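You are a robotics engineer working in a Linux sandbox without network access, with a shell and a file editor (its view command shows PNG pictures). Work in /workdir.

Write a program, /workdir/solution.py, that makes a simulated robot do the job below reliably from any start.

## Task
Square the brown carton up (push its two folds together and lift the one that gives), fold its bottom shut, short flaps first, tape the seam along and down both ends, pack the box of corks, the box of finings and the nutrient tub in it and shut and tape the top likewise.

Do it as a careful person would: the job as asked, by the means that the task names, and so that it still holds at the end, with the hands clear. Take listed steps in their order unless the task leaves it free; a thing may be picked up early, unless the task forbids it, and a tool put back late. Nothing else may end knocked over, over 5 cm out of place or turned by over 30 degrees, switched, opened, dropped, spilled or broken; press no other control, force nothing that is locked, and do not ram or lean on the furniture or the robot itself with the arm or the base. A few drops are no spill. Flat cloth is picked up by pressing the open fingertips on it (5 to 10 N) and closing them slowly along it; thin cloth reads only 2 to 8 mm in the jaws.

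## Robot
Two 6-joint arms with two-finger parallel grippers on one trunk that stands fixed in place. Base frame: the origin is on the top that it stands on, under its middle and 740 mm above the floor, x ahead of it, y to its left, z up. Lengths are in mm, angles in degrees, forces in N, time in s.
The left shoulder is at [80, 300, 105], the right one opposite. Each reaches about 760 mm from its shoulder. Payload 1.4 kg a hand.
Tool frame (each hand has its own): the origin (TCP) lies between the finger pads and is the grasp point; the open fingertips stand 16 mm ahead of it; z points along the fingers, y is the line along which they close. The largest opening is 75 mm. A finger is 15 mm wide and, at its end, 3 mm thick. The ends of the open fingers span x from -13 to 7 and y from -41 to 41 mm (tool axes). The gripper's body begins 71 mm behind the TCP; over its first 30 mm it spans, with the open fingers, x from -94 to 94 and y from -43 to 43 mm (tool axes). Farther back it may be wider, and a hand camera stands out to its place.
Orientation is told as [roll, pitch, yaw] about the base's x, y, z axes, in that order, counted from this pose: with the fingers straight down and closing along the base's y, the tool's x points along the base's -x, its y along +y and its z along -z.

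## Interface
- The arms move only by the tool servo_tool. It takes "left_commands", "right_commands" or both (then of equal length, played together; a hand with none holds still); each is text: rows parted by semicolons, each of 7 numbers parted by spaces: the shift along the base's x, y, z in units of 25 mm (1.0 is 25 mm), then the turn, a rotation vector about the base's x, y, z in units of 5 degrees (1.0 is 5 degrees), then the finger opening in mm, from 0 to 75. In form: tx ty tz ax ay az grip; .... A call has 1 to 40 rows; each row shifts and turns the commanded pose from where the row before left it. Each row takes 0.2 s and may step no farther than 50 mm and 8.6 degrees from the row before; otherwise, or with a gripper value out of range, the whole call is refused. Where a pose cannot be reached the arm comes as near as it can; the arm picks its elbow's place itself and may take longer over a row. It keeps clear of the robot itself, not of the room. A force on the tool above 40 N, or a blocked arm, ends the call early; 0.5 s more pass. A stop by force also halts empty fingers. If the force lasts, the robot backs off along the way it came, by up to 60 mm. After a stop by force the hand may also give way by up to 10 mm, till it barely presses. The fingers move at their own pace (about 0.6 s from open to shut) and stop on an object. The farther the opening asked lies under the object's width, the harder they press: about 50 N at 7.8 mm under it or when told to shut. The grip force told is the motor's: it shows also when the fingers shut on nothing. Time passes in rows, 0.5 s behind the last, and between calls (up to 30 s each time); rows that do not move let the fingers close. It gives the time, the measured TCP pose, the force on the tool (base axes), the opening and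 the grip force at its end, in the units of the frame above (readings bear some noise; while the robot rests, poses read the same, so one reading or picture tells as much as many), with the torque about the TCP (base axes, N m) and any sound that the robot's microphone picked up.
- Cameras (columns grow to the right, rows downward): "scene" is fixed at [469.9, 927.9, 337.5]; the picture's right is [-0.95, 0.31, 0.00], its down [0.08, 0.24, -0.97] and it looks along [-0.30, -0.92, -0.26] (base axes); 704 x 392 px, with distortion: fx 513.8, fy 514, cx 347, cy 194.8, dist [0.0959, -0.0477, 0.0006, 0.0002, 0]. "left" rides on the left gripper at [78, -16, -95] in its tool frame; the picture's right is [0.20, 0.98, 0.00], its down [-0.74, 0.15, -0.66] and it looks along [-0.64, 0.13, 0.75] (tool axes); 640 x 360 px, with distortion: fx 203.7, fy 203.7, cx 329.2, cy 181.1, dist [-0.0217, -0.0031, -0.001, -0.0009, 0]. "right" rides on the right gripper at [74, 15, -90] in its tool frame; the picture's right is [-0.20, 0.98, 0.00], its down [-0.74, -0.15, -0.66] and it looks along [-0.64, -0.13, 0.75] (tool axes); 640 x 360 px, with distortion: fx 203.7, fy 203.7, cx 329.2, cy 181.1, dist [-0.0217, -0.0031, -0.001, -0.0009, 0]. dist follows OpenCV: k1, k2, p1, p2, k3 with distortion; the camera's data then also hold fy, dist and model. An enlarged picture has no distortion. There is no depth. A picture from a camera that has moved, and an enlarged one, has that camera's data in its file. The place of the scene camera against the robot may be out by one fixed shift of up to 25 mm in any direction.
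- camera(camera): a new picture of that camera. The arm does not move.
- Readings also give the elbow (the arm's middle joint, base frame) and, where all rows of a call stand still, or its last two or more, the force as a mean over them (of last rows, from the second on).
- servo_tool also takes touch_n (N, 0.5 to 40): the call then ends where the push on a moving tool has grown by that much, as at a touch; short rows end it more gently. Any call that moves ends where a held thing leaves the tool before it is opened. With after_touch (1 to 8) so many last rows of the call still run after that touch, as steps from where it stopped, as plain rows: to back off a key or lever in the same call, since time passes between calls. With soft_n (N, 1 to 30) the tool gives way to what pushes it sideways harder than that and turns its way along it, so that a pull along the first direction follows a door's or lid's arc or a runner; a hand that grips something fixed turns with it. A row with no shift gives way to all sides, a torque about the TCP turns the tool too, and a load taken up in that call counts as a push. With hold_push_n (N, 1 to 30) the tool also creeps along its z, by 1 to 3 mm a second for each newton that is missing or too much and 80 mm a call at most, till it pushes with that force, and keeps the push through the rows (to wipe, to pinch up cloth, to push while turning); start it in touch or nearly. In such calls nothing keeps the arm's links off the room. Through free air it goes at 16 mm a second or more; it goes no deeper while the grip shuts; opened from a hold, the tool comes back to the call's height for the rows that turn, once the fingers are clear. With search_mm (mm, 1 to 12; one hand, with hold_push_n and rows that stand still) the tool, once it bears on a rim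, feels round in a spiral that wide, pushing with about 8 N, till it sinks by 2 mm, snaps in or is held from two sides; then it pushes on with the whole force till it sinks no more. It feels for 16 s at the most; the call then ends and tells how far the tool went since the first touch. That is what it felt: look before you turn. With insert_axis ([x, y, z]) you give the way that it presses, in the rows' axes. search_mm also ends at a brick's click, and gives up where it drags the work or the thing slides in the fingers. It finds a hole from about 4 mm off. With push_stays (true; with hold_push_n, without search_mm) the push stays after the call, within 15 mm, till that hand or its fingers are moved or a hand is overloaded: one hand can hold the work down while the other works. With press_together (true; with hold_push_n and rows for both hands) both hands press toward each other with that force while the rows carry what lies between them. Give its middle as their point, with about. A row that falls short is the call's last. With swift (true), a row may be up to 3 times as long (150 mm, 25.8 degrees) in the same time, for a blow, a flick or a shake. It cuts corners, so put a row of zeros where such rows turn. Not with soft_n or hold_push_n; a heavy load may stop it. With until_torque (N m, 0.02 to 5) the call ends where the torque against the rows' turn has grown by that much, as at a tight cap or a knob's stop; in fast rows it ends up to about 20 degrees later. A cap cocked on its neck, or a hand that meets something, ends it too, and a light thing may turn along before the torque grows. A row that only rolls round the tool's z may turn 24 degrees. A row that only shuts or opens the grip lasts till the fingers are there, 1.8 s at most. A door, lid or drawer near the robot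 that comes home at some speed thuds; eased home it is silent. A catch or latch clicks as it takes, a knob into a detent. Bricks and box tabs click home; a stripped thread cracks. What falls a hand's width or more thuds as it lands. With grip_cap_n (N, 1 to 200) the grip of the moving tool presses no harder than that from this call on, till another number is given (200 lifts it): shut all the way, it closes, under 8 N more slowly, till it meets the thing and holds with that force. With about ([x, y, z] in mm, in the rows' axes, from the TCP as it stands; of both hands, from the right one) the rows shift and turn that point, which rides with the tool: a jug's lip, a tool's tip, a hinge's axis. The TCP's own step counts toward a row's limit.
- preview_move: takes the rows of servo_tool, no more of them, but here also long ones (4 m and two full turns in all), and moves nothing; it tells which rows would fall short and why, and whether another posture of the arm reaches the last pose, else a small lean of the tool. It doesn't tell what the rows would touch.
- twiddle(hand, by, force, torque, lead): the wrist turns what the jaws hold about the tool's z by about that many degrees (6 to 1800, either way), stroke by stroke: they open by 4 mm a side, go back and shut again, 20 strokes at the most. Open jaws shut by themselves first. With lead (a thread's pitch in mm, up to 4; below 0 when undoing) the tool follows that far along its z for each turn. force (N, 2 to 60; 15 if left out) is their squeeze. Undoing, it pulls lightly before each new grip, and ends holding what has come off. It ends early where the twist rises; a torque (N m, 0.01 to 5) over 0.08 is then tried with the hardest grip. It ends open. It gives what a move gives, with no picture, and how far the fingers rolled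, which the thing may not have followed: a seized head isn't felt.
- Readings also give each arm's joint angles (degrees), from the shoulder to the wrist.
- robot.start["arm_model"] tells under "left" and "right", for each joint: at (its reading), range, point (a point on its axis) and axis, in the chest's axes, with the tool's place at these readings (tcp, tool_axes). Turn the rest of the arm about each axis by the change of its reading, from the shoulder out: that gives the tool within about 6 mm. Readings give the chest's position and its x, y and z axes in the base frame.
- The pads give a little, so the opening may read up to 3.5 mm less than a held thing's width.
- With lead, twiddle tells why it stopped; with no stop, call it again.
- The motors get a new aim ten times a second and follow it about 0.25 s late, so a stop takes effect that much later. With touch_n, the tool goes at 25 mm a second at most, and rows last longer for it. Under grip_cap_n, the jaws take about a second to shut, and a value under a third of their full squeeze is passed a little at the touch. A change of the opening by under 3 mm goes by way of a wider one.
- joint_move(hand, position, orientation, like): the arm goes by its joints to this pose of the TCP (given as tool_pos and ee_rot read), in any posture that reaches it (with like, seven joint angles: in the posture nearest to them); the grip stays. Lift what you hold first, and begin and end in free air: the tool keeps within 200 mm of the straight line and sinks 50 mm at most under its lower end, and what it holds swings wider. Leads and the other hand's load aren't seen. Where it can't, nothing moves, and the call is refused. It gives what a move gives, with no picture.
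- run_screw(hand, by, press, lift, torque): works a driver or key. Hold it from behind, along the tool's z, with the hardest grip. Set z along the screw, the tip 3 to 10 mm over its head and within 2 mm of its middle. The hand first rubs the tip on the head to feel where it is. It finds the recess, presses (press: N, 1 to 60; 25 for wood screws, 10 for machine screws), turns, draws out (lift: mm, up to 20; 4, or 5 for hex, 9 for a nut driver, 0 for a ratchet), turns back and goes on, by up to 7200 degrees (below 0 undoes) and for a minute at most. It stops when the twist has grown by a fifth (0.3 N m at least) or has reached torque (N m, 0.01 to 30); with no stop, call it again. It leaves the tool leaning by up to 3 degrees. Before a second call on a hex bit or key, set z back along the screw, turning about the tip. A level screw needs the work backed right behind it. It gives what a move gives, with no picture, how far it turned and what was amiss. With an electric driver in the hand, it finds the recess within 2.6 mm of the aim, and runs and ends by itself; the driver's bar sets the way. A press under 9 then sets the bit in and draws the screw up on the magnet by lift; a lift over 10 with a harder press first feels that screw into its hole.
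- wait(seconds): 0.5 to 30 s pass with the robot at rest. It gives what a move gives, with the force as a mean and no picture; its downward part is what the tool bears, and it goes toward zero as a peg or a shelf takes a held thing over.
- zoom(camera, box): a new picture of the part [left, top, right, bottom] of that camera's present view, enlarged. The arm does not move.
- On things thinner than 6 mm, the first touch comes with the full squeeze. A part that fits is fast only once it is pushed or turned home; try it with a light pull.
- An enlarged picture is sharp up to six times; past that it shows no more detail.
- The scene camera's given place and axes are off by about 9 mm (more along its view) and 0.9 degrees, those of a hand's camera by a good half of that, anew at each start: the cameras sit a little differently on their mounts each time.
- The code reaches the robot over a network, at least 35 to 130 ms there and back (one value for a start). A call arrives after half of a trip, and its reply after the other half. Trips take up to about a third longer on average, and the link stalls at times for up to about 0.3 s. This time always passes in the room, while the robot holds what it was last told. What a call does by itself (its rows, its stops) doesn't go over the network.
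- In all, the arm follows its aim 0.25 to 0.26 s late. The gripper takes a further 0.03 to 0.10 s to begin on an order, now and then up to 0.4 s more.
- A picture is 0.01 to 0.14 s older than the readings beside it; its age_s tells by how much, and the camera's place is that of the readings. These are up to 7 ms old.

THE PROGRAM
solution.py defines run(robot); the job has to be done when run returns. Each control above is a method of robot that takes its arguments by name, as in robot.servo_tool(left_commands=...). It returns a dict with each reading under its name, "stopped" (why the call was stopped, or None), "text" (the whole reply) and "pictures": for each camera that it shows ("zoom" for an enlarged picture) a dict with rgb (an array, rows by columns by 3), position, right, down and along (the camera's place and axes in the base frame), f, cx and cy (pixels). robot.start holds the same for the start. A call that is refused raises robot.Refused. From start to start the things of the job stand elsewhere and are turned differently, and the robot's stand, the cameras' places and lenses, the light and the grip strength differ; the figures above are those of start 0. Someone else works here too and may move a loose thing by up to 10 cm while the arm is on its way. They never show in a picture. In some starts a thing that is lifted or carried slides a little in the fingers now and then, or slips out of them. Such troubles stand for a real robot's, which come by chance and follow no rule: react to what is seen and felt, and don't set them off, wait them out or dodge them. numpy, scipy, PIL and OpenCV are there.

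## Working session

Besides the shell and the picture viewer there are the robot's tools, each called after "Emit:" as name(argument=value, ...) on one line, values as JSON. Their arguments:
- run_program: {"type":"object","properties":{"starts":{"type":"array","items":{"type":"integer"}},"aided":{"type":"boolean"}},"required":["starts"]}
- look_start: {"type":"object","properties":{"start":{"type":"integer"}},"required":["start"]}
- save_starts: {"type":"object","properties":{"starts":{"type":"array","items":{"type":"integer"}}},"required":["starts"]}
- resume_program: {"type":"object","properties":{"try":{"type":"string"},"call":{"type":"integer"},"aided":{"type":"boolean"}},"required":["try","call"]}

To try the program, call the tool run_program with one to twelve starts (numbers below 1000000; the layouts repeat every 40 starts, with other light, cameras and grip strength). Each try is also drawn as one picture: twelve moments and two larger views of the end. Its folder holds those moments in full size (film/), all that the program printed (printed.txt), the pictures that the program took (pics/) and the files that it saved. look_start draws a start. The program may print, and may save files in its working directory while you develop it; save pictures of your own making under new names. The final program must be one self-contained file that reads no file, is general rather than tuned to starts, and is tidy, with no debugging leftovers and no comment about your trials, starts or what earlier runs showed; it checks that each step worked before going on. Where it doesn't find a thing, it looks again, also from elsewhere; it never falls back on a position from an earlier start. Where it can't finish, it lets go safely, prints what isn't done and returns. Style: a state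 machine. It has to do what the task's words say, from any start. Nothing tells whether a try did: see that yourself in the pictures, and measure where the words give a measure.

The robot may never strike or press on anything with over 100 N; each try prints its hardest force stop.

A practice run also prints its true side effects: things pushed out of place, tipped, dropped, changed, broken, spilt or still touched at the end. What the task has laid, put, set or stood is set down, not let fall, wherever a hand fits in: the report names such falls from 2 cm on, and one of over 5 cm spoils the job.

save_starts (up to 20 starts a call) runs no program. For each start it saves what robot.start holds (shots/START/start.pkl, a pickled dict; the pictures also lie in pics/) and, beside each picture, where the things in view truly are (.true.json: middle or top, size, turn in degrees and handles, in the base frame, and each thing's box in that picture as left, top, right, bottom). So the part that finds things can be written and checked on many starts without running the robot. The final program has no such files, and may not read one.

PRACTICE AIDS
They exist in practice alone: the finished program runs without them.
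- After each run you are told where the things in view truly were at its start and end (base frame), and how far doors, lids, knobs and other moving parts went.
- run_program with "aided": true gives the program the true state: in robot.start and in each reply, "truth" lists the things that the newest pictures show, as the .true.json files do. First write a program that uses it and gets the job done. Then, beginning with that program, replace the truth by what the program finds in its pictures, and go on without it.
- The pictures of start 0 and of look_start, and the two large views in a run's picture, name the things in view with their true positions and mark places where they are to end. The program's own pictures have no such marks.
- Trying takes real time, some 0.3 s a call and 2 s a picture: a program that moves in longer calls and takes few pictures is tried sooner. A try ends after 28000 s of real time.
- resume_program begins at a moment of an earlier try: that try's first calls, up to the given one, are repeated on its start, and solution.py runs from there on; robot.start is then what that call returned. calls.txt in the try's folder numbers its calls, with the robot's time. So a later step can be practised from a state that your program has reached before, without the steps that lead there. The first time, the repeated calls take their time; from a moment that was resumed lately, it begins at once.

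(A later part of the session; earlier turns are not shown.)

```bash
cd /workdir && grep -n "def tape_near_end" -A 95 p/5_job.py
```

```text
769:    def tape_near_end(self):
770-        body, roller = self.body, self.roller
771-        self.tapings += 1
772-        body.go(right=Goal(force=-21 * UP))
773-        body.go(left=roller.goal(vec(-144, 0, -50), 6), step=12)
774-        self.measure_gun()
775-        roller.to(-138, -56, 6, within=4)
776-        roller.to(-128, -56, 6, push=1.5)
777-        roller.to(-123, -56, 6, push=3)
778-        for z, lean in ((-56, 6), (-43, 6), (-29, 10), (-16, 15)):
779-            roller.to(-122, z, lean, push=6.5)
780-        self.measure_gun()
781-        roller.find_wall(-123, roller.to(-122, -12, 20, push=2))
782-        roller.to(-123, -2, 20, push=1.5)
783-        for height in (21, 29):
784-            roller.to(-123, height - 3, 20, within=4)
785-            roller.to(-114, height, 20)
786-            if roller.to(-104, height, 20, within=5)[0] > -112:
787-                return self.tape_seam
788-            roller.ease(-126, height, 20)
789-        raise Trouble('the tape gun catches on the edge of the carton')
790-
791-    def tape_seam(self):
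792-        """Once the roller bears on the seam, the right hand moves over to the carton's edge."""
793-        body, roller, top = self.body, self.roller, self.roller.top
794-        roller.to(-103, 9, 20, press=3)
795-        roller.to(-100, 9, 20, press=7)
796-        roller.to(-88, 9, 20, press=8)
797-        roller.to(-76, 9, 20, press=8)
798-        roller.ease(-72, 9, 16, press=4)
799-        lifted, beside = tool(top.yaw + 65, 38), tool(min(top.yaw + 80, 95), 28)
800-        body.go(right=[tip(top(64, 0, 3), lifted), tip(top(70, -10, 25), lifted)], step=8, hold=2)
801-        body.go(right=[tip(top(50, -55, 25), beside, 60), tip(top(30, -58, 2), beside),
802-                       tip(top(30, -58, 0), beside, 60, -14 * UP)], step=10, hold=2)
803-        for x in range(-58, 90, 24):
804-            roller.to(x, 9, 20 + .22 * max(x, 0), press=8, within=12)
805-        self.measure_gun()
806-        for x in range(95, 112, 4):
807-            if roller.where()[0] < 94:
808-                roller.to(x, 9, 44, press=7, within=25)
809-        roller.ease(106, 12, 52)
810-        return self.tape_far_end
811-
812-    def tape_far_end(self):
813-        """Rolls the tape down the far end, and tips the gun till its blade cuts."""
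814-        body, roller = self.body, self.roller
815-        self.long_flaps[self.carton.upper_side] = TAPED
816-        body.go(right=Goal(force=-20 * UP))
817-        roller.to(122, 11, 56, within=6)
818-        roller.to(131, 1, 56, within=5)
819-        roller.to(129, -12, 56, within=4)
820-        roller.find_wall(123, roller.to(123, -12, 56, push=-3))
821-        for z in (-13, -27, -41, -54, -64):
822-            roller.to(122, z, 56, push=-7.5)
823-        body.last_sound = ''
824-        for lean in (48, 42, 36):
825-            roller.to(122, -62, lean, push=-7, within=14)
826-            if body.last_sound == 'snap':
827-                break
828-        roller.ease(126, -62, lean)
829-        body.go(left=[roller.goal(vec(153, 0, -50), lean), roller.goal(vec(156, 20, 38), 22)], step=12)
830-        return self.return_gun
831-
832-    def return_gun(self):
833-        top, R = self.roller.top, self.right.R
834-        self.body.go(right=[Goal(), tip(top(30, -58, 25), R), tip(top(10, -150, 40), tool(75, 35))], step=12)
835-        if self.carton.upright:
836-            self.gun_place = self.gun_home
837-        self.measure_gun()
838-        self.lay_gun()
839-        return self.check_tape
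840-
841-    def check_tape(self):
842-        views = self.locate_carton(self.body.arms, END_EYES)
843-        bare = bare_spots(views, self.frame)
844-        if bare:
845-            bare = bare_spots(views + self.locate_carton(self.body.arms, OTHER_END_EYES), self.frame)
846-        if not bare:
847-            self.tick_off(f'taping the {self.carton.upper_side}')
848-        elif self.tapings < MOST_TAPINGS:
849-            print(f'The {self.carton.upper_side} lacks tape at {bare} spots.')
850-            if bare > 12 and self.long_flaps[self.carton.upper_side] == TAPED:
851-                self.long_flaps[self.carton.upper_side] = CREASED
852-                return self.check_carton
853-            return self.hold_again
854-        elif bare > 3:
855-            return None
856-        self.note_carton(self.carton._replace(flaps=SHUT))
857-        return self.check_gun if self.carton.upright else self.turn_over
858-
859-    def check_gun(self):
860-        self.locate_gun()
861-        if not self.gun.near(self.gun_home, 25, 12):
862-            return self.shift_gun
863-        self.tick_off('putting the tape gun back')
864-        return None
```

Emit:
run_program(starts=[4029,4030,4013,4014,4016,4019,4025,4026,4035,4039,4010,4036], aided=true)

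```text
start 4029: the program ran to its end; ended at 1237 s after 625 calls; force stops 0; side effects: none; picture: runs/071_start4029/film.png
truly, at the start (base frame, mm): brown carton middle [336.0, 192.0, 14.0], turned 90.0 degrees; box of corks middle [117.0, -53.0, 30.0], turned -99.0 degrees; brown carton inside top [380.0, 192.0, 91.0], turned 90.0 degrees; box of finings middle [386.0, -103.0, 40.0], turned 46.0 degrees; nutrient tub middle [173.0, 105.0, 44.0], turned -7.0 degrees; brown carton back bottom flap middle [424.0, 342.0, 23.0], turned to 0.0 degrees (shut 90.0, open 0.0); brown carton back wall middle [335.0, 341.0, 23.0], turned to 178.0 degrees (shut 90.0, open 0.0); packing board middle [315.0, 266.0, 6.0], turned 90.0 degrees; brown carton front bottom flap middle [425.0, 192.0, 14.0], turned to 0.0 degrees (shut 90.0, open 0.0); brown carton left bottom flap middle [421.0, 157.0, 20.0], turned to 0.0 degrees (shut 90.0, open 0.0); brown carton left wall middle [336.0, 156.0, 20.0], turned to 2.0 degrees (shut 90.0, open 0.0); brown carton back top flap middle [246.0, 341.0, 23.0], turned to 0.0 degrees (shut 90.0, open 0.0); brown carton front top flap middle [247.0, 191.0, 14.0], turned to 0.0 degrees (shut 90.0, open 0.0); brown carton left top flap middle [251.0, 156.0, 20.0], turned to 0.0 degrees (shut 90.0, open 0.0); red tape gun middle [310.0, 579.0, 41.0], turned -175.0 degrees
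truly, at the end (base frame, mm): brown carton middle [302.0, 128.0, 64.0], turned 9.0 degrees; packing board middle [315.0, 267.0, 6.0], turned 90.0 degrees; brown carton front top flap middle [307.0, 90.0, 115.0], turned to 90.2 degrees (shut 90.0, open 0.0); brown carton right top flap middle [389.0, 62.0, 111.0], turned to 90.2 degrees (shut 90.0, open 0.0); brown carton left top flap middle [243.0, 43.0, 111.0], turned to 90.0 degrees (shut 90.0, open 0.0); brown carton front bottom flap middle [307.0, 90.0, 14.0], turned to 90.0 degrees (shut 90.0, open 0.0); red tape gun middle [306.0, 583.0, 41.0], turned -174.0 degrees; brown carton right wall middle [426.0, 69.0, 64.0], turned to 87.9 degrees (shut 90.0, open 0.0); brown carton back top flap middle [324.0, 15.0, 115.0], turned to 90.3 degrees (shut 90.0, open 0.0); brown carton back wall middle [330.0, -23.0, 64.0], turned to 92.1 degrees (shut 90.0, open 0.0); brown carton left wall middle [205.0, 36.0, 64.0], turned to 87.9 degrees (shut 90.0, open 0.0)
truly, parts that move: brown carton back bottom flap turns from 90 (shut) to 0 (open) degrees: 0 at the start, -1.2 to 90.3 on the way, 90 at the end; brown carton back wall turns from 90 (shut) to 0 (open) degrees: 178 at the start, 45 to 178 on the way, 92.1 at the end; brown carton front bottom flap turns from 90 (shut) to 0 (open) degrees: 0 at the start, 0 to 90.4 on the way, 90 at the end; brown carton left bottom flap turns from 90 (shut) to 0 (open) degrees: 0 at the start, 0 to 148.1 on the way, 89.7 at the end; brown carton left wall turns from 90 (shut) to 0 (open) degrees: 2 at the start, 2 to 135 on the way, 87.9 at the end; brown carton back top flap turns from 90 (shut) to 0 (open) degrees: 0 at the start, -0.8 to 90.3 on the way, 90.3 at the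 end; brown carton front top flap turns from 90 (shut) to 0 (open) degrees: 0 at the start, -0.5 to 90.4 on the way, 90.2 at the end; brown carton left top flap turns from 90 (shut) to 0 (open) degrees: 0 at the start, -1.5 to 115.4 on the way, 90 at the end
The job is done.

start 4030: the program ran to its end; ended at 1238 s after 649 calls; force stops 0; side effects: none; picture: runs/071_start4030/film.png
truly, at the start (base frame, mm): box of corks middle [180.0, -114.0, 37.0], turned -135.0 degrees; brown carton inside top [400.0, 164.0, 91.0], turned 91.0 degrees; box of finings middle [370.0, -57.0, 40.0], turned 170.0 degrees; nutrient tub middle [438.0, -131.0, 44.0], turned -148.0 degrees; brown carton back bottom flap middle [442.0, 314.0, 23.0], turned to 0.0 degrees (shut 90.0, open 0.0); brown carton back wall middle [353.0, 313.0, 23.0], turned to 178.0 degrees (shut 90.0, open 0.0); brown carton right bottom flap middle [437.0, 349.0, 16.0], turned to -0.0 degrees (shut 90.0, open 0.0); brown carton right wall middle [352.0, 348.0, 16.0], turned to 2.0 degrees (shut 90.0, open 0.0); packing board middle [334.0, 237.0, 6.0], turned 91.0 degrees; brown carton back top flap middle [264.0, 311.0, 23.0], turned to 0.0 degrees (shut 90.0, open 0.0); brown carton front bottom flap middle [445.0, 165.0, 14.0], turned to 0.0 degrees (shut 90.0, open 0.0); brown carton right top flap middle [267.0, 346.0, 16.0], turned to -0.0 degrees (shut 90.0, open 0.0); brown carton left bottom flap middle [441.0, 129.0, 20.0], turned to 0.0 degrees (shut 90.0, open 0.0); brown carton left wall middle [357.0, 128.0, 20.0], turned to 2.0 degrees (shut 90.0, open 0.0); brown carton left top flap middle [272.0, 126.0, 20.0], turned to 0.0 degrees (shut 90.0, open 0.0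); red tape gun middle [324.0, 550.0, 41.0], turned -174.0 degrees
truly, at the end (base frame, mm): brown carton middle [303.0, 126.0, 64.0], turned 10.0 degrees; packing board middle [334.0, 237.0, 6.0], turned 91.0 degrees; brown carton front top flap middle [310.0, 89.0, 115.0], turned to 90.2 degrees (shut 90.0, open 0.0); red tape gun middle [323.0, 552.0, 41.0], turned -173.0 degrees; brown carton right top flap middle [392.0, 63.0, 111.0], turned to 90.0 degrees (shut 90.0, open 0.0); brown carton front bottom flap middle [310.0, 89.0, 14.0], turned to 90.0 degrees (shut 90.0, open 0.0); brown carton right wall middle [429.0, 71.0, 64.0], turned to 88.2 degrees (shut 90.0, open 0.0); brown carton back top flap middle [328.0, 14.0, 115.0], turned to 90.3 degrees (shut 90.0, open 0.0); brown carton back wall middle [335.0, -24.0, 64.0], turned to 91.8 degrees (shut 90.0, open 0.0); brown carton right bottom flap middle [392.0, 63.0, 17.0], turned to 89.7 degrees (shut 90.0, open 0.0); brown carton back bottom flap middle [328.0, 14.0, 14.0], turned to 90.0 degrees (shut 90.0, open 0.0)
truly, parts that move: brown carton back bottom flap turns from 90 (shut) to 0 (open) degrees: 0 at the start, -1.4 to 90.4 on the way, 90 at the end; brown carton back wall turns from 90 (shut) to 0 (open) degrees: 178 at the start, 45 to 178 on the way, 91.8 at the end; brown carton right bottom flap turns from 90 (shut) to 0 (open) degrees: -0 at the start, -0 to 146.1 on the way, 89.7 at the end; brown carton right wall turns from 90 (shut) to 0 (open) degrees: 2 at the start, 2 to 135 on the way, 88.2 at the end; brown carton back top flap turns from 90 (shut) to 0 (open) degrees: 0 at the start, 0 to 90.3 on the way, 90.3 at the end; brown carton front bottom flap turns from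 90 (shut) to 0 (open) degrees: 0 at the start, -0.4 to 90.5 on the way, 90 at the end; brown carton right top flap turns from 90 (shut) to 0 (open) degrees: -0 at the start, -0 to 149.8 on the way, 90 at the end; brown carton left bottom flap turns from 90 (shut) to 0 (open) degrees: 0 at the start, 0 to 148.4 on the way, 89.7 at the end
The job is done.

start 4013: the program ran to its end; ended at 1473 s after 767 calls; force stops 0; side effects: none; picture: runs/071_start4013/film.png
truly, at the start (base frame, mm): brown carton middle [299.0, 114.0, 14.0], turned 103.0 degrees; box of corks middle [253.0, -170.0, 37.0], turned 36.0 degrees; brown carton inside top [342.0, 124.0, 91.0], turned 103.0 degrees; box of finings middle [369.0, -122.0, 40.0], turned -115.0 degrees; nutrient tub middle [204.0, -75.0, 44.0], turned 177.0 degrees; brown carton back bottom flap middle [353.0, 280.0, 23.0], turned to 0.0 degrees (shut 90.0, open 0.0); packing board middle [339.0, 206.0, 6.0], turned 90.0 degrees; brown carton back wall middle [266.0, 260.0, 23.0], turned to 178.0 degrees (shut 90.0, open 0.0); brown carton front bottom flap middle [385.0, 133.0, 14.0], turned to 0.0 degrees (shut 90.0, open 0.0); brown carton left bottom flap middle [389.0, 98.0, 20.0], turned to 0.0 degrees (shut 90.0, open 0.0); brown carton back top flap middle [180.0, 241.0, 23.0], turned to 0.0 degrees (shut 90.0, open 0.0); red tape gun middle [333.0, 519.0, 41.0], turned -175.0 degrees; brown carton left wall middle [306.0, 80.0, 20.0], turned to 2.0 degrees (shut 90.0, open 0.0); brown carton front top flap middle [212.0, 95.0, 14.0], turned to 0.0 degrees (shut 90.0, open 0.0); brown carton left top flap middle [223.0, 61.0, 20.0], turned to 0.0 degrees (shut 90.0, open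 0.0)
truly, at the end (base frame, mm): brown carton middle [298.0, 128.0, 64.0], turned 11.0 degrees; packing board middle [339.0, 206.0, 6.0], turned 90.0 degrees; brown carton front top flap middle [305.0, 90.0, 115.0], turned to 90.2 degrees (shut 90.0, open 0.0); red tape gun middle [320.0, 520.0, 41.0], turned -175.0 degrees; brown carton right top flap middle [389.0, 66.0, 111.0], turned to 90.0 degrees (shut 90.0, open 0.0); brown carton left top flap middle [243.0, 40.0, 111.0], turned to 90.0 degrees (shut 90.0, open 0.0); brown carton right wall middle [426.0, 75.0, 64.0], turned to 87.5 degrees (shut 90.0, open 0.0); brown carton back top flap middle [327.0, 16.0, 115.0], turned to 90.3 degrees (shut 90.0, open 0.0); brown carton back wall middle [334.0, -21.0, 64.0], turned to 92.5 degrees (shut 90.0, open 0.0); brown carton left wall middle [206.0, 31.0, 64.0], turned to 87.5 degrees (shut 90.0, open 0.0)
truly, parts that move: brown carton back bottom flap turns from 90 (shut) to 0 (open) degrees: 0 at the start, -1.2 to 90.3 on the way, 90 at the end; brown carton back wall turns from 90 (shut) to 0 (open) degrees: 178 at the start, 45 to 178 on the way, 92.5 at the end; brown carton front bottom flap turns from 90 (shut) to 0 (open) degrees: 0 at the start, -0.1 to 90.4 on the way, 90 at the end; brown carton left bottom flap turns from 90 (shut) to 0 (open) degrees: 0 at the start, 0 to 148 on the way, 89.7 at the end; brown carton back top flap turns from 90 (shut) to 0 (open) degrees: 0 at the start, 0 to 90.3 on the way, 90.3 at the end; brown carton left wall turns from 90 (shut) to 0 (open) degrees: 2 at the start, 2 to 135 on the way, 87.5 at the end; brown carton front top flap turns from 90 (shut) to 0 (open) degrees: 0 at the start, -0.2 to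 90.4 on the way, 90.2 at the end; brown carton left top flap turns from 90 (shut) to 0 (open) degrees: 0 at the start, -3 to 116.9 on the way, 90 at the end
make_room: a move ended early (stopped in row 6 (right hand): the held thing left the tool; the commanded pose is now the measured one)
pack: the box of corks does not seem to be where it was
The job is done.

start 4014: the program ran to its end; ended at 1419 s after 723 calls; force stops 0; side effects: none; picture: runs/071_start4014/film.png
truly, at the start (base frame, mm): brown carton middle [353.0, 67.0, 14.0], turned -173.0 degrees; box of corks middle [239.0, -222.0, 37.0], turned 116.0 degrees; brown carton inside top [348.0, 111.0, 91.0], turned -173.0 degrees; box of finings middle [517.0, -118.0, 28.0], turned 90.0 degrees; nutrient tub middle [343.0, -174.0, 44.0], turned -165.0 degrees; brown carton left bottom flap middle [377.0, 156.0, 20.0], turned to 0.0 degrees (shut 90.0, open 0.0); brown carton front bottom flap middle [342.0, 155.0, 14.0], turned to 0.0 degrees (shut 90.0, open 0.0); packing board middle [323.0, 162.0, 6.0], turned 91.0 degrees; red tape gun middle [312.0, 475.0, 41.0], turned -174.0 degrees; brown carton left wall middle [388.0, 71.0, 20.0], turned to 2.0 degrees (shut 90.0, open 0.0); brown carton back bottom flap middle [193.0, 135.0, 23.0], turned to 0.0 degrees (shut 90.0, open 0.0); brown carton front top flap middle [365.0, -21.0, 14.0], turned to 0.0 degrees (shut 90.0, open 0.0); brown carton left top flap middle [399.0, -13.0, 20.0], turned to 0.0 degrees (shut 90.0, open 0.0); brown carton right bottom flap middle [159.0, 127.0, 16.0], turned to -0.0 degrees (shut 90.0, open 0.0); brown carton back top flap middle [216.0, -41.0, 23.0], turned to 0.0 degrees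 (shut 90.0, open 0.0); brown carton back wall middle [205.0, 47.0, 23.0], turned to 178.0 degrees (shut 90.0, open 0.0)
truly, at the end (base frame, mm): brown carton middle [301.0, 126.0, 64.0], turned 10.0 degrees; red tape gun middle [311.0, 472.0, 41.0], turned -173.0 degrees; brown carton front top flap middle [308.0, 88.0, 115.0], turned to 90.1 degrees (shut 90.0, open 0.0); packing board middle [322.0, 162.0, 6.0], turned 91.0 degrees; brown carton right top flap middle [390.0, 62.0, 111.0], turned to 90.0 degrees (shut 90.0, open 0.0); brown carton left top flap middle [244.0, 39.0, 111.0], turned to 90.0 degrees (shut 90.0, open 0.0); brown carton front bottom flap middle [308.0, 88.0, 14.0], turned to 90.0 degrees (shut 90.0, open 0.0); brown carton right wall middle [427.0, 70.0, 64.0], turned to 87.8 degrees (shut 90.0, open 0.0); brown carton back top flap middle [326.0, 13.0, 115.0], turned to 90.3 degrees (shut 90.0, open 0.0); brown carton back wall middle [333.0, -25.0, 64.0], turned to 92.2 degrees (shut 90.0, open 0.0); brown carton left wall middle [207.0, 31.0, 64.0], turned to 87.8 degrees (shut 90.0, open 0.0)
truly, parts that move: brown carton left bottom flap turns from 90 (shut) to 0 (open) degrees: 0 at the start, 0 to 148.1 on the way, 89.7 at the end; brown carton front bottom flap turns from 90 (shut) to 0 (open) degrees: 0 at the start, 0 to 90.4 on the way, 90 at the end; brown carton left wall turns from 90 (shut) to 0 (open) degrees: 2 at the start, 2 to 135 on the way, 87.8 at the end; brown carton back bottom flap turns from 90 (shut) to 0 (open) degrees: 0 at the start, -1.3 to 90.3 on the way, 90 at the end; brown carton front top flap turns from 90 (shut) to 0 (open) degrees: 0 at the start, -0.1 to 90.4 on the way, 90.1 at the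 end; brown carton left top flap turns from 90 (shut) to 0 (open) degrees: 0 at the start, -1.4 to 116.2 on the way, 90 at the end; brown carton right bottom flap turns from 90 (shut) to 0 (open) degrees: -0 at the start, -0.1 to 145.8 on the way, 89.7 at the end; brown carton back top flap turns from 90 (shut) to 0 (open) degrees: 0 at the start, -0.4 to 90.3 on the way, 90.3 at the end
pack: the nutrient tub does not seem to be where it was
The job is done.

start 4016: the program ran to its end; ended at 1252 s after 635 calls; force stops 0; side effects: none; picture: runs/071_start4016/film.png
truly, at the start (base frame, mm): brown carton middle [378.0, 157.0, 14.0], turned 166.0 degrees; box of corks middle [188.0, -179.0, 37.0], turned -32.0 degrees; brown carton inside top [388.0, 200.0, 91.0], turned 166.0 degrees; box of finings middle [315.0, -173.0, 40.0], turned 98.0 degrees; nutrient tub middle [478.0, -104.0, 44.0], turned -39.0 degrees; brown carton front bottom flap middle [399.0, 243.0, 14.0], turned to 0.0 degrees (shut 90.0, open 0.0); brown carton left bottom flap middle [432.0, 231.0, 20.0], turned to 0.0 degrees (shut 90.0, open 0.0); brown carton back bottom flap middle [253.0, 278.0, 23.0], turned to 0.0 degrees (shut 90.0, open 0.0); brown carton left wall middle [412.0, 148.0, 20.0], turned to 2.0 degrees (shut 90.0, open 0.0); packing board middle [337.0, 151.0, 6.0], turned 88.0 degrees; red tape gun middle [346.0, 463.0, 41.0], turned -177.0 degrees; brown carton back wall middle [232.0, 192.0, 23.0], turned to 178.0 degrees (shut 90.0, open 0.0); brown carton left top flap middle [392.0, 66.0, 20.0], turned to 0.0 degrees (shut 90.0, open 0.0); brown carton front top flap middle [357.0, 70.0, 14.0], turned to 0.0 degrees (shut 90.0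, open 0.0); brown carton back top flap middle [211.0, 106.0, 23.0], turned to 0.0 degrees (shut 90.0, open 0.0)
truly, at the end (base frame, mm): brown carton middle [303.0, 127.0, 64.0], turned 10.0 degrees; red tape gun middle [343.0, 464.0, 41.0], turned -177.0 degrees; brown carton front top flap middle [309.0, 89.0, 115.0], turned to 90.1 degrees (shut 90.0, open 0.0); packing board middle [337.0, 151.0, 6.0], turned 88.0 degrees; brown carton right top flap middle [392.0, 63.0, 111.0], turned to 90.0 degrees (shut 90.0, open 0.0); brown carton left top flap middle [246.0, 40.0, 111.0], turned to 90.0 degrees (shut 90.0, open 0.0); brown carton right wall middle [429.0, 71.0, 64.0], turned to 87.5 degrees (shut 90.0, open 0.0); brown carton back top flap middle [329.0, 14.0, 115.0], turned to 90.3 degrees (shut 90.0, open 0.0); brown carton back wall middle [336.0, -23.0, 64.0], turned to 92.5 degrees (shut 90.0, open 0.0); brown carton left wall middle [209.0, 32.0, 64.0], turned to 87.5 degrees (shut 90.0, open 0.0); brown carton back bottom flap middle [329.0, 14.0, 14.0], turned to 90.0 degrees (shut 90.0, open 0.0)
truly, parts that move: brown carton front bottom flap turns from 90 (shut) to 0 (open) degrees: 0 at the start, -0.4 to 90.4 on the way, 90 at the end; brown carton left bottom flap turns from 90 (shut) to 0 (open) degrees: 0 at the start, 0 to 148 on the way, 89.7 at the end; brown carton back bottom flap turns from 90 (shut) to 0 (open) degrees: 0 at the start, -1 to 90.3 on the way, 90 at the end; brown carton left wall turns from 90 (shut) to 0 (open) degrees: 2 at the start, 2 to 135 on the way, 87.5 at the end; brown carton back wall turns from 90 (shut) to 0 (open) degrees: 178 at the start, 45 to 178 on the way, 92.5 at the end; brown carton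 left top flap turns from 90 (shut) to 0 (open) degrees: 0 at the start, -1.5 to 115.2 on the way, 90 at the end; brown carton front top flap turns from 90 (shut) to 0 (open) degrees: 0 at the start, -0.6 to 90.4 on the way, 90.1 at the end; brown carton back top flap turns from 90 (shut) to 0 (open) degrees: 0 at the start, 0 to 90.3 on the way, 90.3 at the end
The job is done.

start 4019: the program ran to its end; ended at 1328 s after 691 calls; force stops 0; side effects: none; picture: runs/071_start4019/film.png
truly, at the start (base frame, mm): box of corks middle [380.0, -130.0, 37.0], turned 83.0 degrees; brown carton inside top [397.0, 194.0, 91.0], turned 91.0 degrees; nutrient tub middle [352.0, 27.0, 44.0], turned 7.0 degrees; brown carton back bottom flap middle [438.0, 345.0, 23.0], turned to 0.0 degrees (shut 90.0, open 0.0); brown carton back wall middle [349.0, 342.0, 23.0], turned to 178.0 degrees (shut 90.0, open 0.0); packing board middle [331.0, 267.0, 6.0], turned 91.0 degrees; brown carton right bottom flap middle [433.0, 380.0, 16.0], turned to -0.0 degrees (shut 90.0, open 0.0); brown carton right wall middle [348.0, 378.0, 16.0], turned to 2.0 degrees (shut 90.0, open 0.0); brown carton front bottom flap middle [441.0, 195.0, 14.0], turned to 0.0 degrees (shut 90.0, open 0.0); brown carton left bottom flap middle [438.0, 160.0, 20.0], turned to 0.0 degrees (shut 90.0, open 0.0); brown carton left wall middle [354.0, 157.0, 20.0], turned to 2.0 degrees (shut 90.0, open 0.0); brown carton back top flap middle [260.0, 340.0, 23.0], turned to 0.0 degrees (shut 90.0, open 0.0); brown carton right top flap middle [263.0, 375.0, 16.0], turned to -0.0 degrees (shut 90.0, open 0.0); brown carton front top flap middle [264.0, 190.0, 14.0], turned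 to 0.0 degrees (shut 90.0, open 0.0); brown carton left top flap middle [269.0, 155.0, 20.0], turned to 0.0 degrees (shut 90.0, open 0.0); red tape gun middle [319.0, 580.0, 41.0], turned -174.0 degrees
truly, at the end (base frame, mm): brown carton middle [300.0, 127.0, 64.0], turned 11.0 degrees; packing board middle [330.0, 267.0, 6.0], turned 91.0 degrees; brown carton front top flap middle [307.0, 89.0, 115.0], turned to 90.2 degrees (shut 90.0, open 0.0); brown carton right top flap middle [390.0, 64.0, 110.0], turned to 91.0 degrees (shut 90.0, open 0.0); brown carton front bottom flap middle [307.0, 89.0, 14.0], turned to 90.0 degrees (shut 90.0, open 0.0); red tape gun middle [320.0, 584.0, 41.0], turned -173.0 degrees; brown carton right wall middle [427.0, 73.0, 64.0], turned to 87.6 degrees (shut 90.0, open 0.0); brown carton back top flap middle [327.0, 15.0, 115.0], turned to 90.3 degrees (shut 90.0, open 0.0); brown carton back wall middle [334.0, -23.0, 64.0], turned to 92.4 degrees (shut 90.0, open 0.0); brown carton right bottom flap middle [390.0, 64.0, 17.0], turned to 89.7 degrees (shut 90.0, open 0.0); brown carton left wall middle [207.0, 31.0, 64.0], turned to 87.6 degrees (shut 90.0, open 0.0); brown carton back bottom flap middle [327.0, 15.0, 14.0], turned to 90.0 degrees (shut 90.0, open 0.0)
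truly, parts that move: brown carton back bottom flap turns from 90 (shut) to 0 (open) degrees: 0 at the start, -1.1 to 90.3 on the way, 90 at the end; brown carton back wall turns from 90 (shut) to 0 (open) degrees: 178 at the start, 45 to 178 on the way, 92.4 at the end; brown carton right bottom flap turns from 90 (shut) to 0 (open) degrees: -0 at the start, -0 to 146.6 on the way, 89.7 at the end; brown carton right wall turns from 90 (shut) to 0 (open) degrees: 2 at the start, 2 to 135 on the way, 87.6 at the end; brown carton front bottom flap turns from 90 (shut) to 0 (open) degrees: 0 at the start, -0.4 to 90.4 on the way, 90 at the end; brown carton left bottom flap turns from 90 (shut) to 0 (open) degrees: 0 at the start, 0 to 147.6 on the way, 89.7 at the end; brown carton left wall turns from 90 (shut) to 0 (open) degrees: 2 at the start, 2 to 135 on the way, 87.6 at the end; brown carton back top flap turns from 90 (shut) to 0 (open) degrees: 0 at the start, -1.4 to 90.3 on the way, 90.3 at the end
pack: a move ended early (stopped in row 6 (right hand): the held thing left the tool; the commanded pose is now the measured one)
The job is done.

start 4025: the program ran to its end; ended at 1800 s after 1007 calls; force stops 0; side effects: none; picture: runs/071_start4025/film.png
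truly, at the start (base frame, mm): brown carton middle [326.0, 65.0, 14.0], turned 102.0 degrees; box of corks middle [167.0, -142.0, 36.0], turned 149.0 degrees; brown carton inside top [370.0, 74.0, 91.0], turned 102.0 degrees; box of finings middle [318.0, -142.0, 40.0], turned 77.0 degrees; nutrient tub middle [399.0, -149.0, 44.0], turned 153.0 degrees; brown carton right bottom flap middle [372.0, 264.0, 16.0], turned to -0.0 degrees (shut 90.0, open 0.0); brown carton back bottom flap middle [383.0, 230.0, 23.0], turned to 0.0 degrees (shut 90.0, open 0.0); brown carton right wall middle [289.0, 247.0, 16.0], turned to 2.0 degrees (shut 90.0, open 0.0); brown carton back wall middle [296.0, 212.0, 23.0], turned to 178.0 degrees (shut 90.0, open 0.0); packing board middle [333.0, 170.0, 6.0], turned 91.0 degrees; red tape gun middle [322.0, 483.0, 41.0], turned -174.0 degrees; brown carton right top flap middle [206.0, 230.0, 16.0], turned to -0.0 degrees (shut 90.0, open 0.0); brown carton back top flap middle [209.0, 194.0, 23.0], turned to 0.0 degrees (shut 90.0, open 0.0); brown carton front bottom flap middle [413.0, 83.0, 14.0], turned to 0.0 degrees (shut 90.0, open 0.0); brown carton left bottom flap middle [416.0, 48.0, 20.0], turned to 0.0 degrees (shut 90.0, open 0.0); brown carton left wall middle [333.0, 31.0, 20.0], turned to 2.0 degrees (shut 90.0, open 0.0)
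truly, at the end (base frame, mm): brown carton middle [299.0, 136.0, 64.0], turned 10.0 degrees; box of corks middle [297.0, 108.0, 44.0], turned 13.0 degrees; brown carton inside top [312.0, 60.0, 20.0], turned 10.0 degrees; box of finings middle [248.0, 37.0, 47.0], turned 8.0 degrees; nutrient tub middle [323.0, 39.0, 40.0], turned -84.0 degrees; brown carton front top flap middle [299.0, 136.0, 153.0], turned to 0.1 degrees (shut 90.0, open 0.0); red tape gun middle [314.0, 484.0, 41.0], turned -173.0 degrees; brown carton right top flap middle [425.0, 81.0, 149.0], turned to 0.0 degrees (shut 90.0, open 0.0); brown carton back top flap middle [332.0, -14.0, 153.0], turned to 1.0 degrees (shut 90.0, open 0.0); brown carton left top flap middle [204.0, 40.0, 149.0], turned to -1.4 degrees (shut 90.0, open 0.0); brown carton right wall middle [425.0, 81.0, 64.0], turned to 87.7 degrees (shut 90.0, open 0.0); brown carton left wall middle [205.0, 41.0, 64.0], turned to 87.7 degrees (shut 90.0, open 0.0); brown carton back wall middle [332.0, -14.0, 64.0], turned to 92.3 degrees (shut 90.0, open 0.0); brown carton front bottom flap middle [305.0, 98.0, 14.0], turned to 90.1 degrees (shut 90.0, open 0.0); packing board middle [333.0, 170.0, 6.0], turned 91.0 degrees; brown carton right bottom flap middle [388.0, 73.0, 18.0], turned to 89.8 degrees (shut 90.0, open 0.0)
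truly, parts that move: brown carton right bottom flap turns from 90 (shut) to 0 (open) degrees: -0 at the start, -0 to 146.5 on the way, 89.8 at the end; brown carton back bottom flap turns from 90 (shut) to 0 (open) degrees: 0 at the start, -1.6 to 90.3 on the way, 90.1 at the end; brown carton right wall turns from 90 (shut) to 0 (open) degrees: 2 at the start, 2 to 135 on the way, 87.7 at the end; brown carton back wall turns from 90 (shut) to 0 (open) degrees: 178 at the start, 45 to 178 on the way, 92.3 at the end; brown carton right top flap turns from 90 (shut) to 0 (open) degrees: -0 at the start, -0 to -0 on the way, 0 at the end; brown carton back top flap turns from 90 (shut) to 0 (open) degrees: 0 at the start, 0 to 2.5 on the way, 1 at the end; brown carton front bottom flap turns from 90 (shut) to 0 (open) degrees: 0 at the start, 0 to 90.4 on the way, 90.1 at the end; brown carton left bottom flap turns from 90 (shut) to 0 (open) degrees: 0 at the start, 0 to 148 on the way, 89.8 at the end
pack: a move ended early (stopped in row 15 (right hand): the held thing left the tool; the commanded pose is now the measured one)
pack: the nutrient tub is not in the carton
seek_all: the nutrient tub is not to be seen
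seek_all: the nutrient tub is not to be seen
seek_all: the nutrient tub is not to be seen
seek_all: the nutrient tub is not to be seen
seek_all: the nutrient tub is not to be seen
STOPPED at recover

start 4026: the program ran to its end; ended at 786 s after 457 calls; force stops 0; side effects: none; picture: runs/071_start4026/film.png
truly, at the start (base frame, mm): brown carton middle [348.0, 120.0, 14.0], turned 88.0 degrees; box of corks middle [175.0, -180.0, 37.0], turned -135.0 degrees; brown carton inside top [393.0, 118.0, 91.0], turned 88.0 degrees; box of finings middle [93.0, -55.0, 18.0], turned -99.0 degrees; nutrient tub middle [320.0, -69.0, 44.0], turned 122.0 degrees; brown carton back wall middle [354.0, 270.0, 23.0], turned to 178.0 degrees (shut 90.0, open 0.0); brown carton back bottom flap middle [443.0, 266.0, 23.0], turned to 0.0 degrees (shut 90.0, open 0.0); packing board middle [331.0, 196.0, 6.0], turned 88.0 degrees; brown carton back top flap middle [265.0, 273.0, 23.0], turned to 0.0 degrees (shut 90.0, open 0.0); brown carton front bottom flap middle [437.0, 116.0, 14.0], turned to 0.0 degrees (shut 90.0, open 0.0); brown carton left bottom flap middle [431.0, 81.0, 20.0], turned to 0.0 degrees (shut 90.0, open 0.0); brown carton left wall middle [347.0, 85.0, 20.0], turned to 2.0 degrees (shut 90.0, open 0.0); red tape gun middle [340.0, 508.0, 41.0], turned -177.0 degrees; brown carton front top flap middle [259.0, 124.0, 14.0], turned to 0.0 degrees (shut 90.0, open 0.0); brown carton left top flap middle [262.0, 88.0, 20.0], turned to 0.0 degrees (shut 90.0, open 0.0)
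truly, at the end (base frame, mm): brown carton middle [348.0, 120.0, 14.0], turned 88.0 degrees; box of corks middle [234.0, -320.0, 25.0], turned -179.0 degrees; brown carton inside top [393.0, 118.0, 91.0], turned 88.0 degrees; box of finings middle [91.0, -113.0, 18.0], turned -98.0 degrees; nutrient tub middle [324.0, -321.0, 32.0], turned 122.0 degrees; red tape gun middle [340.0, 508.0, 41.0], turned -177.0 degrees; brown carton left top flap middle [262.0, 88.0, 20.0], turned to 0.0 degrees (shut 90.0, open 0.0); brown carton front top flap middle [259.0, 124.0, 14.0], turned to 0.0 degrees (shut 90.0, open 0.0); brown carton right top flap middle [271.0, 308.0, 16.0], turned to -0.0 degrees (shut 90.0, open 0.0); brown carton left wall middle [347.0, 85.0, 20.0], turned to 2.0 degrees (shut 90.0, open 0.0); brown carton right wall middle [355.0, 305.0, 16.0], turned to 2.0 degrees (shut 90.0, open 0.0); brown carton back top flap middle [265.0, 273.0, 23.0], turned to 0.0 degrees (shut 90.0, open 0.0); brown carton back wall middle [354.0, 270.0, 23.0], turned to 178.0 degrees (shut 90.0, open 0.0); brown carton right bottom flap middle [440.0, 301.0, 16.0], turned to -0.0 degrees (shut 90.0, open 0.0); brown carton back bottom flap middle [443.0, 266.0, 23.0], turned to 0.0 degrees (shut 90.0, open 0.0); brown carton left bottom flap middle [431.0, 81.0, 20.0], turned to 0.0 degrees (shut 90.0, open 0.0)
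truly, parts that move: brown carton back wall turns from 90 (shut) to 0 (open) degrees: 178 at the start, 178 to 178 on the way, 178 at the end; brown carton back bottom flap turns from 90 (shut) to 0 (open) degrees: 0 at the start, 0 to 0 on the way, 0 at the end; brown carton back top flap turns from 90 (shut) to 0 (open) degrees: 0 at the start, 0 to 0 on the way, 0 at the end; brown carton front bottom flap turns from 90 (shut) to 0 (open) degrees: 0 at the start, 0 to 0 on the way, 0 at the end; brown carton left bottom flap turns from 90 (shut) to 0 (open) degrees: 0 at the start, 0 to 0 on the way, 0 at the end; brown carton left wall turns from 90 (shut) to 0 (open) degrees: 2 at the start, 2 to 2 on the way, 2 at the end; brown carton front top flap turns from 90 (shut) to 0 (open) degrees: 0 at the start, 0 to 0 on the way, 0 at the end; brown carton left top flap turns from 90 (shut) to 0 (open) degrees: 0 at the start, 0 to 0 on the way, 0 at the end
make_room: the fingers do not get round the box of finings
recover: a move ended early (out of reach)
make_room: the fingers do not get round the box of finings
make_room: a move ended early (out of reach)
make_room: a move ended early (out of reach)
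make_room: a move ended early (out of reach)
make_room: a move ended early (out of reach)
STOPPED at recover

start 4035: the program ran to its end; ended at 1432 s after 718 calls; force stops 0; side effects: none; picture: runs/071_start4035/film.png
truly, at the start (base frame, mm): box of corks middle [225.0, -147.0, 37.0], turned 73.0 degrees; brown carton inside top [337.0, 164.0, 91.0], turned 57.0 degrees; box of finings middle [372.0, -139.0, 40.0], turned 95.0 degrees; nutrient tub middle [98.0, 11.0, 24.0], turned -92.0 degrees; brown carton back wall middle [382.0, 314.0, 23.0], turned to 178.0 degrees (shut 90.0, open 0.0); brown carton back bottom flap middle [456.0, 265.0, 23.0], turned to 0.0 degrees (shut 90.0, open 0.0); packing board middle [338.0, 243.0, 6.0], turned 88.0 degrees; brown carton back top flap middle [308.0, 362.0, 23.0], turned to 0.0 degrees (shut 90.0, open 0.0); brown carton front bottom flap middle [374.0, 140.0, 14.0], turned to 0.0 degrees (shut 90.0, open 0.0); brown carton left wall middle [280.0, 159.0, 20.0], turned to 2.0 degrees (shut 90.0, open 0.0); brown carton front top flap middle [225.0, 237.0, 14.0], turned to 0.0 degrees (shut 90.0, open 0.0); brown carton left bottom flap middle [352.0, 112.0, 20.0], turned to 0.0 degrees (shut 90.0, open 0.0); brown carton left top flap middle [209.0, 206.0, 20.0], turned to 0.0 degrees (shut 90.0, open 0.0); red tape gun middle [345.0, 556.0, 41.0], turned -177.0 degrees
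truly, at the end (base frame, mm): brown carton middle [301.0, 121.0, 64.0], turned 12.0 degrees; packing board middle [338.0, 243.0, 6.0], turned 88.0 degrees; brown carton front top flap middle [309.0, 83.0, 115.0], turned to 90.2 degrees (shut 90.0, open 0.0); red tape gun middle [342.0, 558.0, 41.0], turned -177.0 degrees; brown carton right top flap middle [393.0, 61.0, 111.0], turned to 90.0 degrees (shut 90.0, open 0.0); brown carton left top flap middle [248.0, 32.0, 111.0], turned to 90.0 degrees (shut 90.0, open 0.0); brown carton front bottom flap middle [309.0, 83.0, 14.0], turned to 90.0 degrees (shut 90.0, open 0.0); brown carton right wall middle [430.0, 70.0, 64.0], turned to 87.7 degrees (shut 90.0, open 0.0); brown carton back top flap middle [332.0, 9.0, 115.0], turned to 90.3 degrees (shut 90.0, open 0.0); brown carton back wall middle [340.0, -28.0, 64.0], turned to 92.3 degrees (shut 90.0, open 0.0); brown carton left wall middle [211.0, 22.0, 64.0], turned to 87.7 degrees (shut 90.0, open 0.0)
truly, parts that move: brown carton back wall turns from 90 (shut) to 0 (open) degrees: 178 at the start, 45 to 178 on the way, 92.3 at the end; brown carton back bottom flap turns from 90 (shut) to 0 (open) degrees: 0 at the start, -1.5 to 90.3 on the way, 90 at the end; brown carton back top flap turns from 90 (shut) to 0 (open) degrees: 0 at the start, -0.7 to 90.3 on the way, 90.3 at the end; brown carton front bottom flap turns from 90 (shut) to 0 (open) degrees: 0 at the start, 0 to 90.4 on the way, 90 at the end; brown carton left wall turns from 90 (shut) to 0 (open) degrees: 2 at the start, 2 to 135 on the way, 87.7 at the end; brown carton front top flap turns from 90 (shut) to 0 (open) degrees: 0 at the start, -0.3 to 90.4 on the way, 90.2 at the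 end; brown carton left bottom flap turns from 90 (shut) to 0 (open) degrees: 0 at the start, 0 to 148.2 on the way, 89.7 at the end; brown carton left top flap turns from 90 (shut) to 0 (open) degrees: 0 at the start, -1.1 to 118.1 on the way, 90 at the end
pack: the box of corks does not seem to be where it was
The job is done.

start 4039: the program ran to its end; ended at 1469 s after 798 calls; force stops 0; side effects: none; picture: runs/071_start4039/film.png
truly, at the start (base frame, mm): box of corks middle [169.0, -11.0, 37.0], turned -35.0 degrees; brown carton inside top [366.0, 145.0, 91.0], turned 88.0 degrees; box of finings middle [300.0, -116.0, 40.0], turned -164.0 degrees; nutrient tub middle [516.0, -104.0, 24.0], turned 88.0 degrees; brown carton back bottom flap middle [416.0, 293.0, 23.0], turned to 0.0 degrees (shut 90.0, open 0.0); brown carton back wall middle [328.0, 296.0, 23.0], turned to 178.0 degrees (shut 90.0, open 0.0); packing board middle [305.0, 222.0, 6.0], turned 88.0 degrees; brown carton front bottom flap middle [410.0, 143.0, 14.0], turned to 0.0 degrees (shut 90.0, open 0.0); brown carton back top flap middle [239.0, 300.0, 23.0], turned to 0.0 degrees (shut 90.0, open 0.0); brown carton left bottom flap middle [405.0, 108.0, 20.0], turned to 0.0 degrees (shut 90.0, open 0.0); brown carton left wall middle [320.0, 112.0, 20.0], turned to 2.0 degrees (shut 90.0, open 0.0); brown carton front top flap middle [233.0, 150.0, 14.0], turned to 0.0 degrees (shut 90.0, open 0.0); brown carton left top flap middle [235.0, 115.0, 20.0], turned to 0.0 degrees (shut 90.0, open 0.0); red tape gun middle [314.0, 535.0, 41.0], turned -177.0 degrees
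truly, at the end (base frame, mm): brown carton middle [298.0, 129.0, 64.0], turned 12.0 degrees; packing board middle [304.0, 223.0, 6.0], turned 88.0 degrees; brown carton front top flap middle [306.0, 91.0, 115.0], turned to 90.2 degrees (shut 90.0, open 0.0); red tape gun middle [309.0, 538.0, 41.0], turned -177.0 degrees; brown carton right top flap middle [389.0, 68.0, 111.0], turned to 90.0 degrees (shut 90.0, open 0.0); brown carton left top flap middle [244.0, 41.0, 111.0], turned to 90.0 degrees (shut 90.0, open 0.0); brown carton right wall middle [426.0, 77.0, 64.0], turned to 87.6 degrees (shut 90.0, open 0.0); brown carton back top flap middle [327.0, 17.0, 115.0], turned to 90.3 degrees (shut 90.0, open 0.0); brown carton back wall middle [335.0, -20.0, 64.0], turned to 92.4 degrees (shut 90.0, open 0.0); brown carton left wall middle [207.0, 32.0, 64.0], turned to 87.6 degrees (shut 90.0, open 0.0)
truly, parts that move: brown carton back bottom flap turns from 90 (shut) to 0 (open) degrees: 0 at the start, -1.3 to 90.3 on the way, 90 at the end; brown carton back wall turns from 90 (shut) to 0 (open) degrees: 178 at the start, 45 to 178 on the way, 92.4 at the end; brown carton front bottom flap turns from 90 (shut) to 0 (open) degrees: 0 at the start, 0 to 90.4 on the way, 90 at the end; brown carton back top flap turns from 90 (shut) to 0 (open) degrees: 0 at the start, 0 to 90.3 on the way, 90.3 at the end; brown carton left bottom flap turns from 90 (shut) to 0 (open) degrees: 0 at the start, 0 to 147.9 on the way, 89.7 at the end; brown carton left wall turns from 90 (shut) to 0 (open) degrees: 2 at the start, 2 to 135 on the way, 87.6 at the end; brown carton front top flap turns from 90 (shut) to 0 (open) degrees: 0 at the start, -0.2 to 90.4 on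 the way, 90.2 at the end; brown carton left top flap turns from 90 (shut) to 0 (open) degrees: 0 at the start, -1.4 to 118.1 on the way, 90 at the end
pack: the nutrient tub is not to be seen
The job is done.

start 4010: the program ran to its end; ended at 1199 s after 624 calls; force stops 0; side effects: none; picture: runs/071_start4010/film.png
truly, at the start (base frame, mm): brown carton middle [315.0, 70.0, 14.0], turned 82.0 degrees; box of corks middle [264.0, -85.0, 37.0], turned 166.0 degrees; brown carton inside top [359.0, 64.0, 91.0], turned 82.0 degrees; nutrient tub middle [350.0, -195.0, 44.0], turned -117.0 degrees; brown carton right bottom flap middle [424.0, 242.0, 16.0], turned to -0.0 degrees (shut 90.0, open 0.0); brown carton right wall middle [340.0, 254.0, 16.0], turned to 2.0 degrees (shut 90.0, open 0.0); brown carton back bottom flap middle [423.0, 207.0, 23.0], turned to 0.0 degrees (shut 90.0, open 0.0); brown carton back wall middle [335.0, 219.0, 23.0], turned to 178.0 degrees (shut 90.0, open 0.0); brown carton right top flap middle [255.0, 265.0, 16.0], turned to -0.0 degrees (shut 90.0, open 0.0); brown carton back top flap middle [247.0, 230.0, 23.0], turned to 0.0 degrees (shut 90.0, open 0.0); red tape gun middle [325.0, 448.0, 41.0], turned -176.0 degrees; packing board middle [321.0, 135.0, 6.0], turned 89.0 degrees; brown carton front bottom flap middle [403.0, 58.0, 14.0], turned to 0.0 degrees (shut 90.0, open 0.0); brown carton left bottom flap middle [395.0, 24.0, 20.0], turned to 0.0 degrees (shut 90.0, open 0.0); brown carton left wall middle [311.0, 35.0, 20.0], turned to 2.0 degrees (shut 90.0, open 0.0); brown carton left top flap middle [226.0, 46.0, 20.0], turned to 0.0 degrees (shut 90.0, open 0.0)
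truly, at the end (base frame, mm): brown carton middle [301.0, 129.0, 64.0], turned 10.0 degrees; red tape gun middle [324.0, 445.0, 41.0], turned -176.0 degrees; brown carton front top flap middle [308.0, 92.0, 115.0], turned to 90.1 degrees (shut 90.0, open 0.0); packing board middle [321.0, 135.0, 6.0], turned 89.0 degrees; brown carton right top flap middle [390.0, 66.0, 111.0], turned to 90.0 degrees (shut 90.0, open 0.0); brown carton left top flap middle [245.0, 43.0, 111.0], turned to 90.0 degrees (shut 90.0, open 0.0); brown carton front bottom flap middle [308.0, 92.0, 14.0], turned to 90.0 degrees (shut 90.0, open 0.0); brown carton right wall middle [428.0, 74.0, 64.0], turned to 87.5 degrees (shut 90.0, open 0.0); brown carton back top flap middle [328.0, 17.0, 115.0], turned to 90.3 degrees (shut 90.0, open 0.0); brown carton back wall middle [334.0, -21.0, 64.0], turned to 92.5 degrees (shut 90.0, open 0.0); brown carton left wall middle [208.0, 34.0, 64.0], turned to 87.5 degrees (shut 90.0, open 0.0); brown carton right bottom flap middle [390.0, 66.0, 17.0], turned to 89.7 degrees (shut 90.0, open 0.0); brown carton back bottom flap middle [328.0, 17.0, 14.0], turned to 90.0 degrees (shut 90.0, open 0.0)
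truly, parts that move: brown carton right bottom flap turns from 90 (shut) to 0 (open) degrees: -0 at the start, -0 to 148.2 on the way, 89.7 at the end; brown carton right wall turns from 90 (shut) to 0 (open) degrees: 2 at the start, 2 to 135 on the way, 87.5 at the end; brown carton back bottom flap turns from 90 (shut) to 0 (open) degrees: 0 at the start, -1.5 to 90.3 on the way, 90 at the end; brown carton back wall turns from 90 (shut) to 0 (open) degrees: 178 at the start, 45 to 178 on the way, 92.5 at the end; brown carton right top flap turns from 90 (shut) to 0 (open) degrees: -0 at the start, -0 to 148.4 on the way, 90 at the end; brown carton back top flap turns from 90 (shut) to 0 (open) degrees: 0 at the start, -0.9 to 90.3 on the way, 90.3 at the end; brown carton front bottom flap turns from 90 (shut) to 0 (open) degrees: 0 at the start, 0 to 90.4 on the way, 90 at the end; brown carton left bottom flap turns from 90 (shut) to 0 (open) degrees: 0 at the start, 0 to 147.5 on the way, 89.7 at the end
The job is done.

start 4036: the program ran to its end; ended at 1308 s after 671 calls; force stops 0; side effects: none; picture: runs/071_start4036/film.png
truly, at the start (base frame, mm): brown carton middle [394.0, -49.0, 14.0], turned 87.0 degrees; box of corks middle [170.0, -238.0, 37.0], turned 160.0 degrees; brown carton inside top [439.0, -51.0, 91.0], turned 87.0 degrees; box of finings middle [406.0, -373.0, 40.0], turned -115.0 degrees; nutrient tub middle [222.0, -404.0, 44.0], turned -22.0 degrees; red tape gun middle [341.0, 300.0, 41.0], turned -178.0 degrees; brown carton right wall middle [404.0, 136.0, 16.0], turned to 2.0 degrees (shut 90.0, open 0.0); brown carton right top flap middle [319.0, 140.0, 16.0], turned to -0.0 degrees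 (shut 90.0, open 0.0); brown carton back wall middle [402.0, 101.0, 23.0], turned to 178.0 degrees (shut 90.0, open 0.0); brown carton back top flap middle [313.0, 106.0, 23.0], turned to 0.0 degrees (shut 90.0, open 0.0); brown carton left wall middle [393.0, -84.0, 20.0], turned to 2.0 degrees (shut 90.0, open 0.0); brown carton back bottom flap middle [490.0, 97.0, 23.0], turned to 0.0 degrees (shut 90.0, open 0.0); brown carton left bottom flap middle [477.0, -88.0, 20.0], turned to 0.0 degrees (shut 90.0, open 0.0); brown carton left top flap middle [308.0, -79.0, 20.0], turned to 0.0 degrees (shut 90.0, open 0.0); brown carton front bottom flap middle [483.0, -53.0, 14.0], turned to 0.0 degrees (shut 90.0, open 0.0); brown carton front top flap middle [306.0, -44.0, 14.0], turned to 0.0 degrees (shut 90.0, open 0.0)
truly, at the end (base frame, mm): brown carton middle [298.0, 125.0, 64.0], turned 10.0 degrees; red tape gun middle [340.0, 300.0, 41.0], turned -178.0 degrees; brown carton front top flap middle [305.0, 88.0, 115.0], turned to 90.2 degrees (shut 90.0, open 0.0); brown carton right top flap middle [387.0, 62.0, 111.0], turned to 90.0 degrees (shut 90.0, open 0.0); brown carton left top flap middle [242.0, 39.0, 111.0], turned to 90.0 degrees (shut 90.0, open 0.0); brown carton right wall middle [425.0, 70.0, 64.0], turned to 87.5 degrees (shut 90.0, open 0.0); brown carton back top flap middle [324.0, 13.0, 115.0], turned to 90.3 degrees (shut 90.0, open 0.0); brown carton back wall middle [331.0, -25.0, 64.0], turned to 92.5 degrees (shut 90.0, open 0.0); brown carton left wall middle [205.0, 30.0, 64.0], turned to 87.5 degrees (shut 90.0, open 0.0); brown carton back bottom flap middle [324.0, 13.0, 14.0], turned to 90.0 degrees (shut 90.0, open 0.0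); packing board middle [328.0, -13.0, 6.0], turned 87.0 degrees
truly, parts that move: brown carton right wall turns from 90 (shut) to 0 (open) degrees: 2 at the start, 2 to 135 on the way, 87.5 at the end; brown carton right top flap turns from 90 (shut) to 0 (open) degrees: -0 at the start, -0 to 148 on the way, 90 at the end; brown carton back wall turns from 90 (shut) to 0 (open) degrees: 178 at the start, 45 to 178 on the way, 92.5 at the end; brown carton back top flap turns from 90 (shut) to 0 (open) degrees: 0 at the start, -0.2 to 90.3 on the way, 90.3 at the end; brown carton left wall turns from 90 (shut) to 0 (open) degrees: 2 at the start, 2 to 135 on the way, 87.5 at the end; brown carton back bottom flap turns from 90 (shut) to 0 (open) degrees: 0 at the start, -1.2 to 90.3 on the way, 90 at the end; brown carton left bottom flap turns from 90 (shut) to 0 (open) degrees: 0 at the start, 0 to 148.2 on the way, 89.7 at the end; brown carton left top flap turns from 90 (shut) to 0 (open) degrees: 0 at the start, -1.3 to 116.6 on the way, 90 at the end
The job is done.
```

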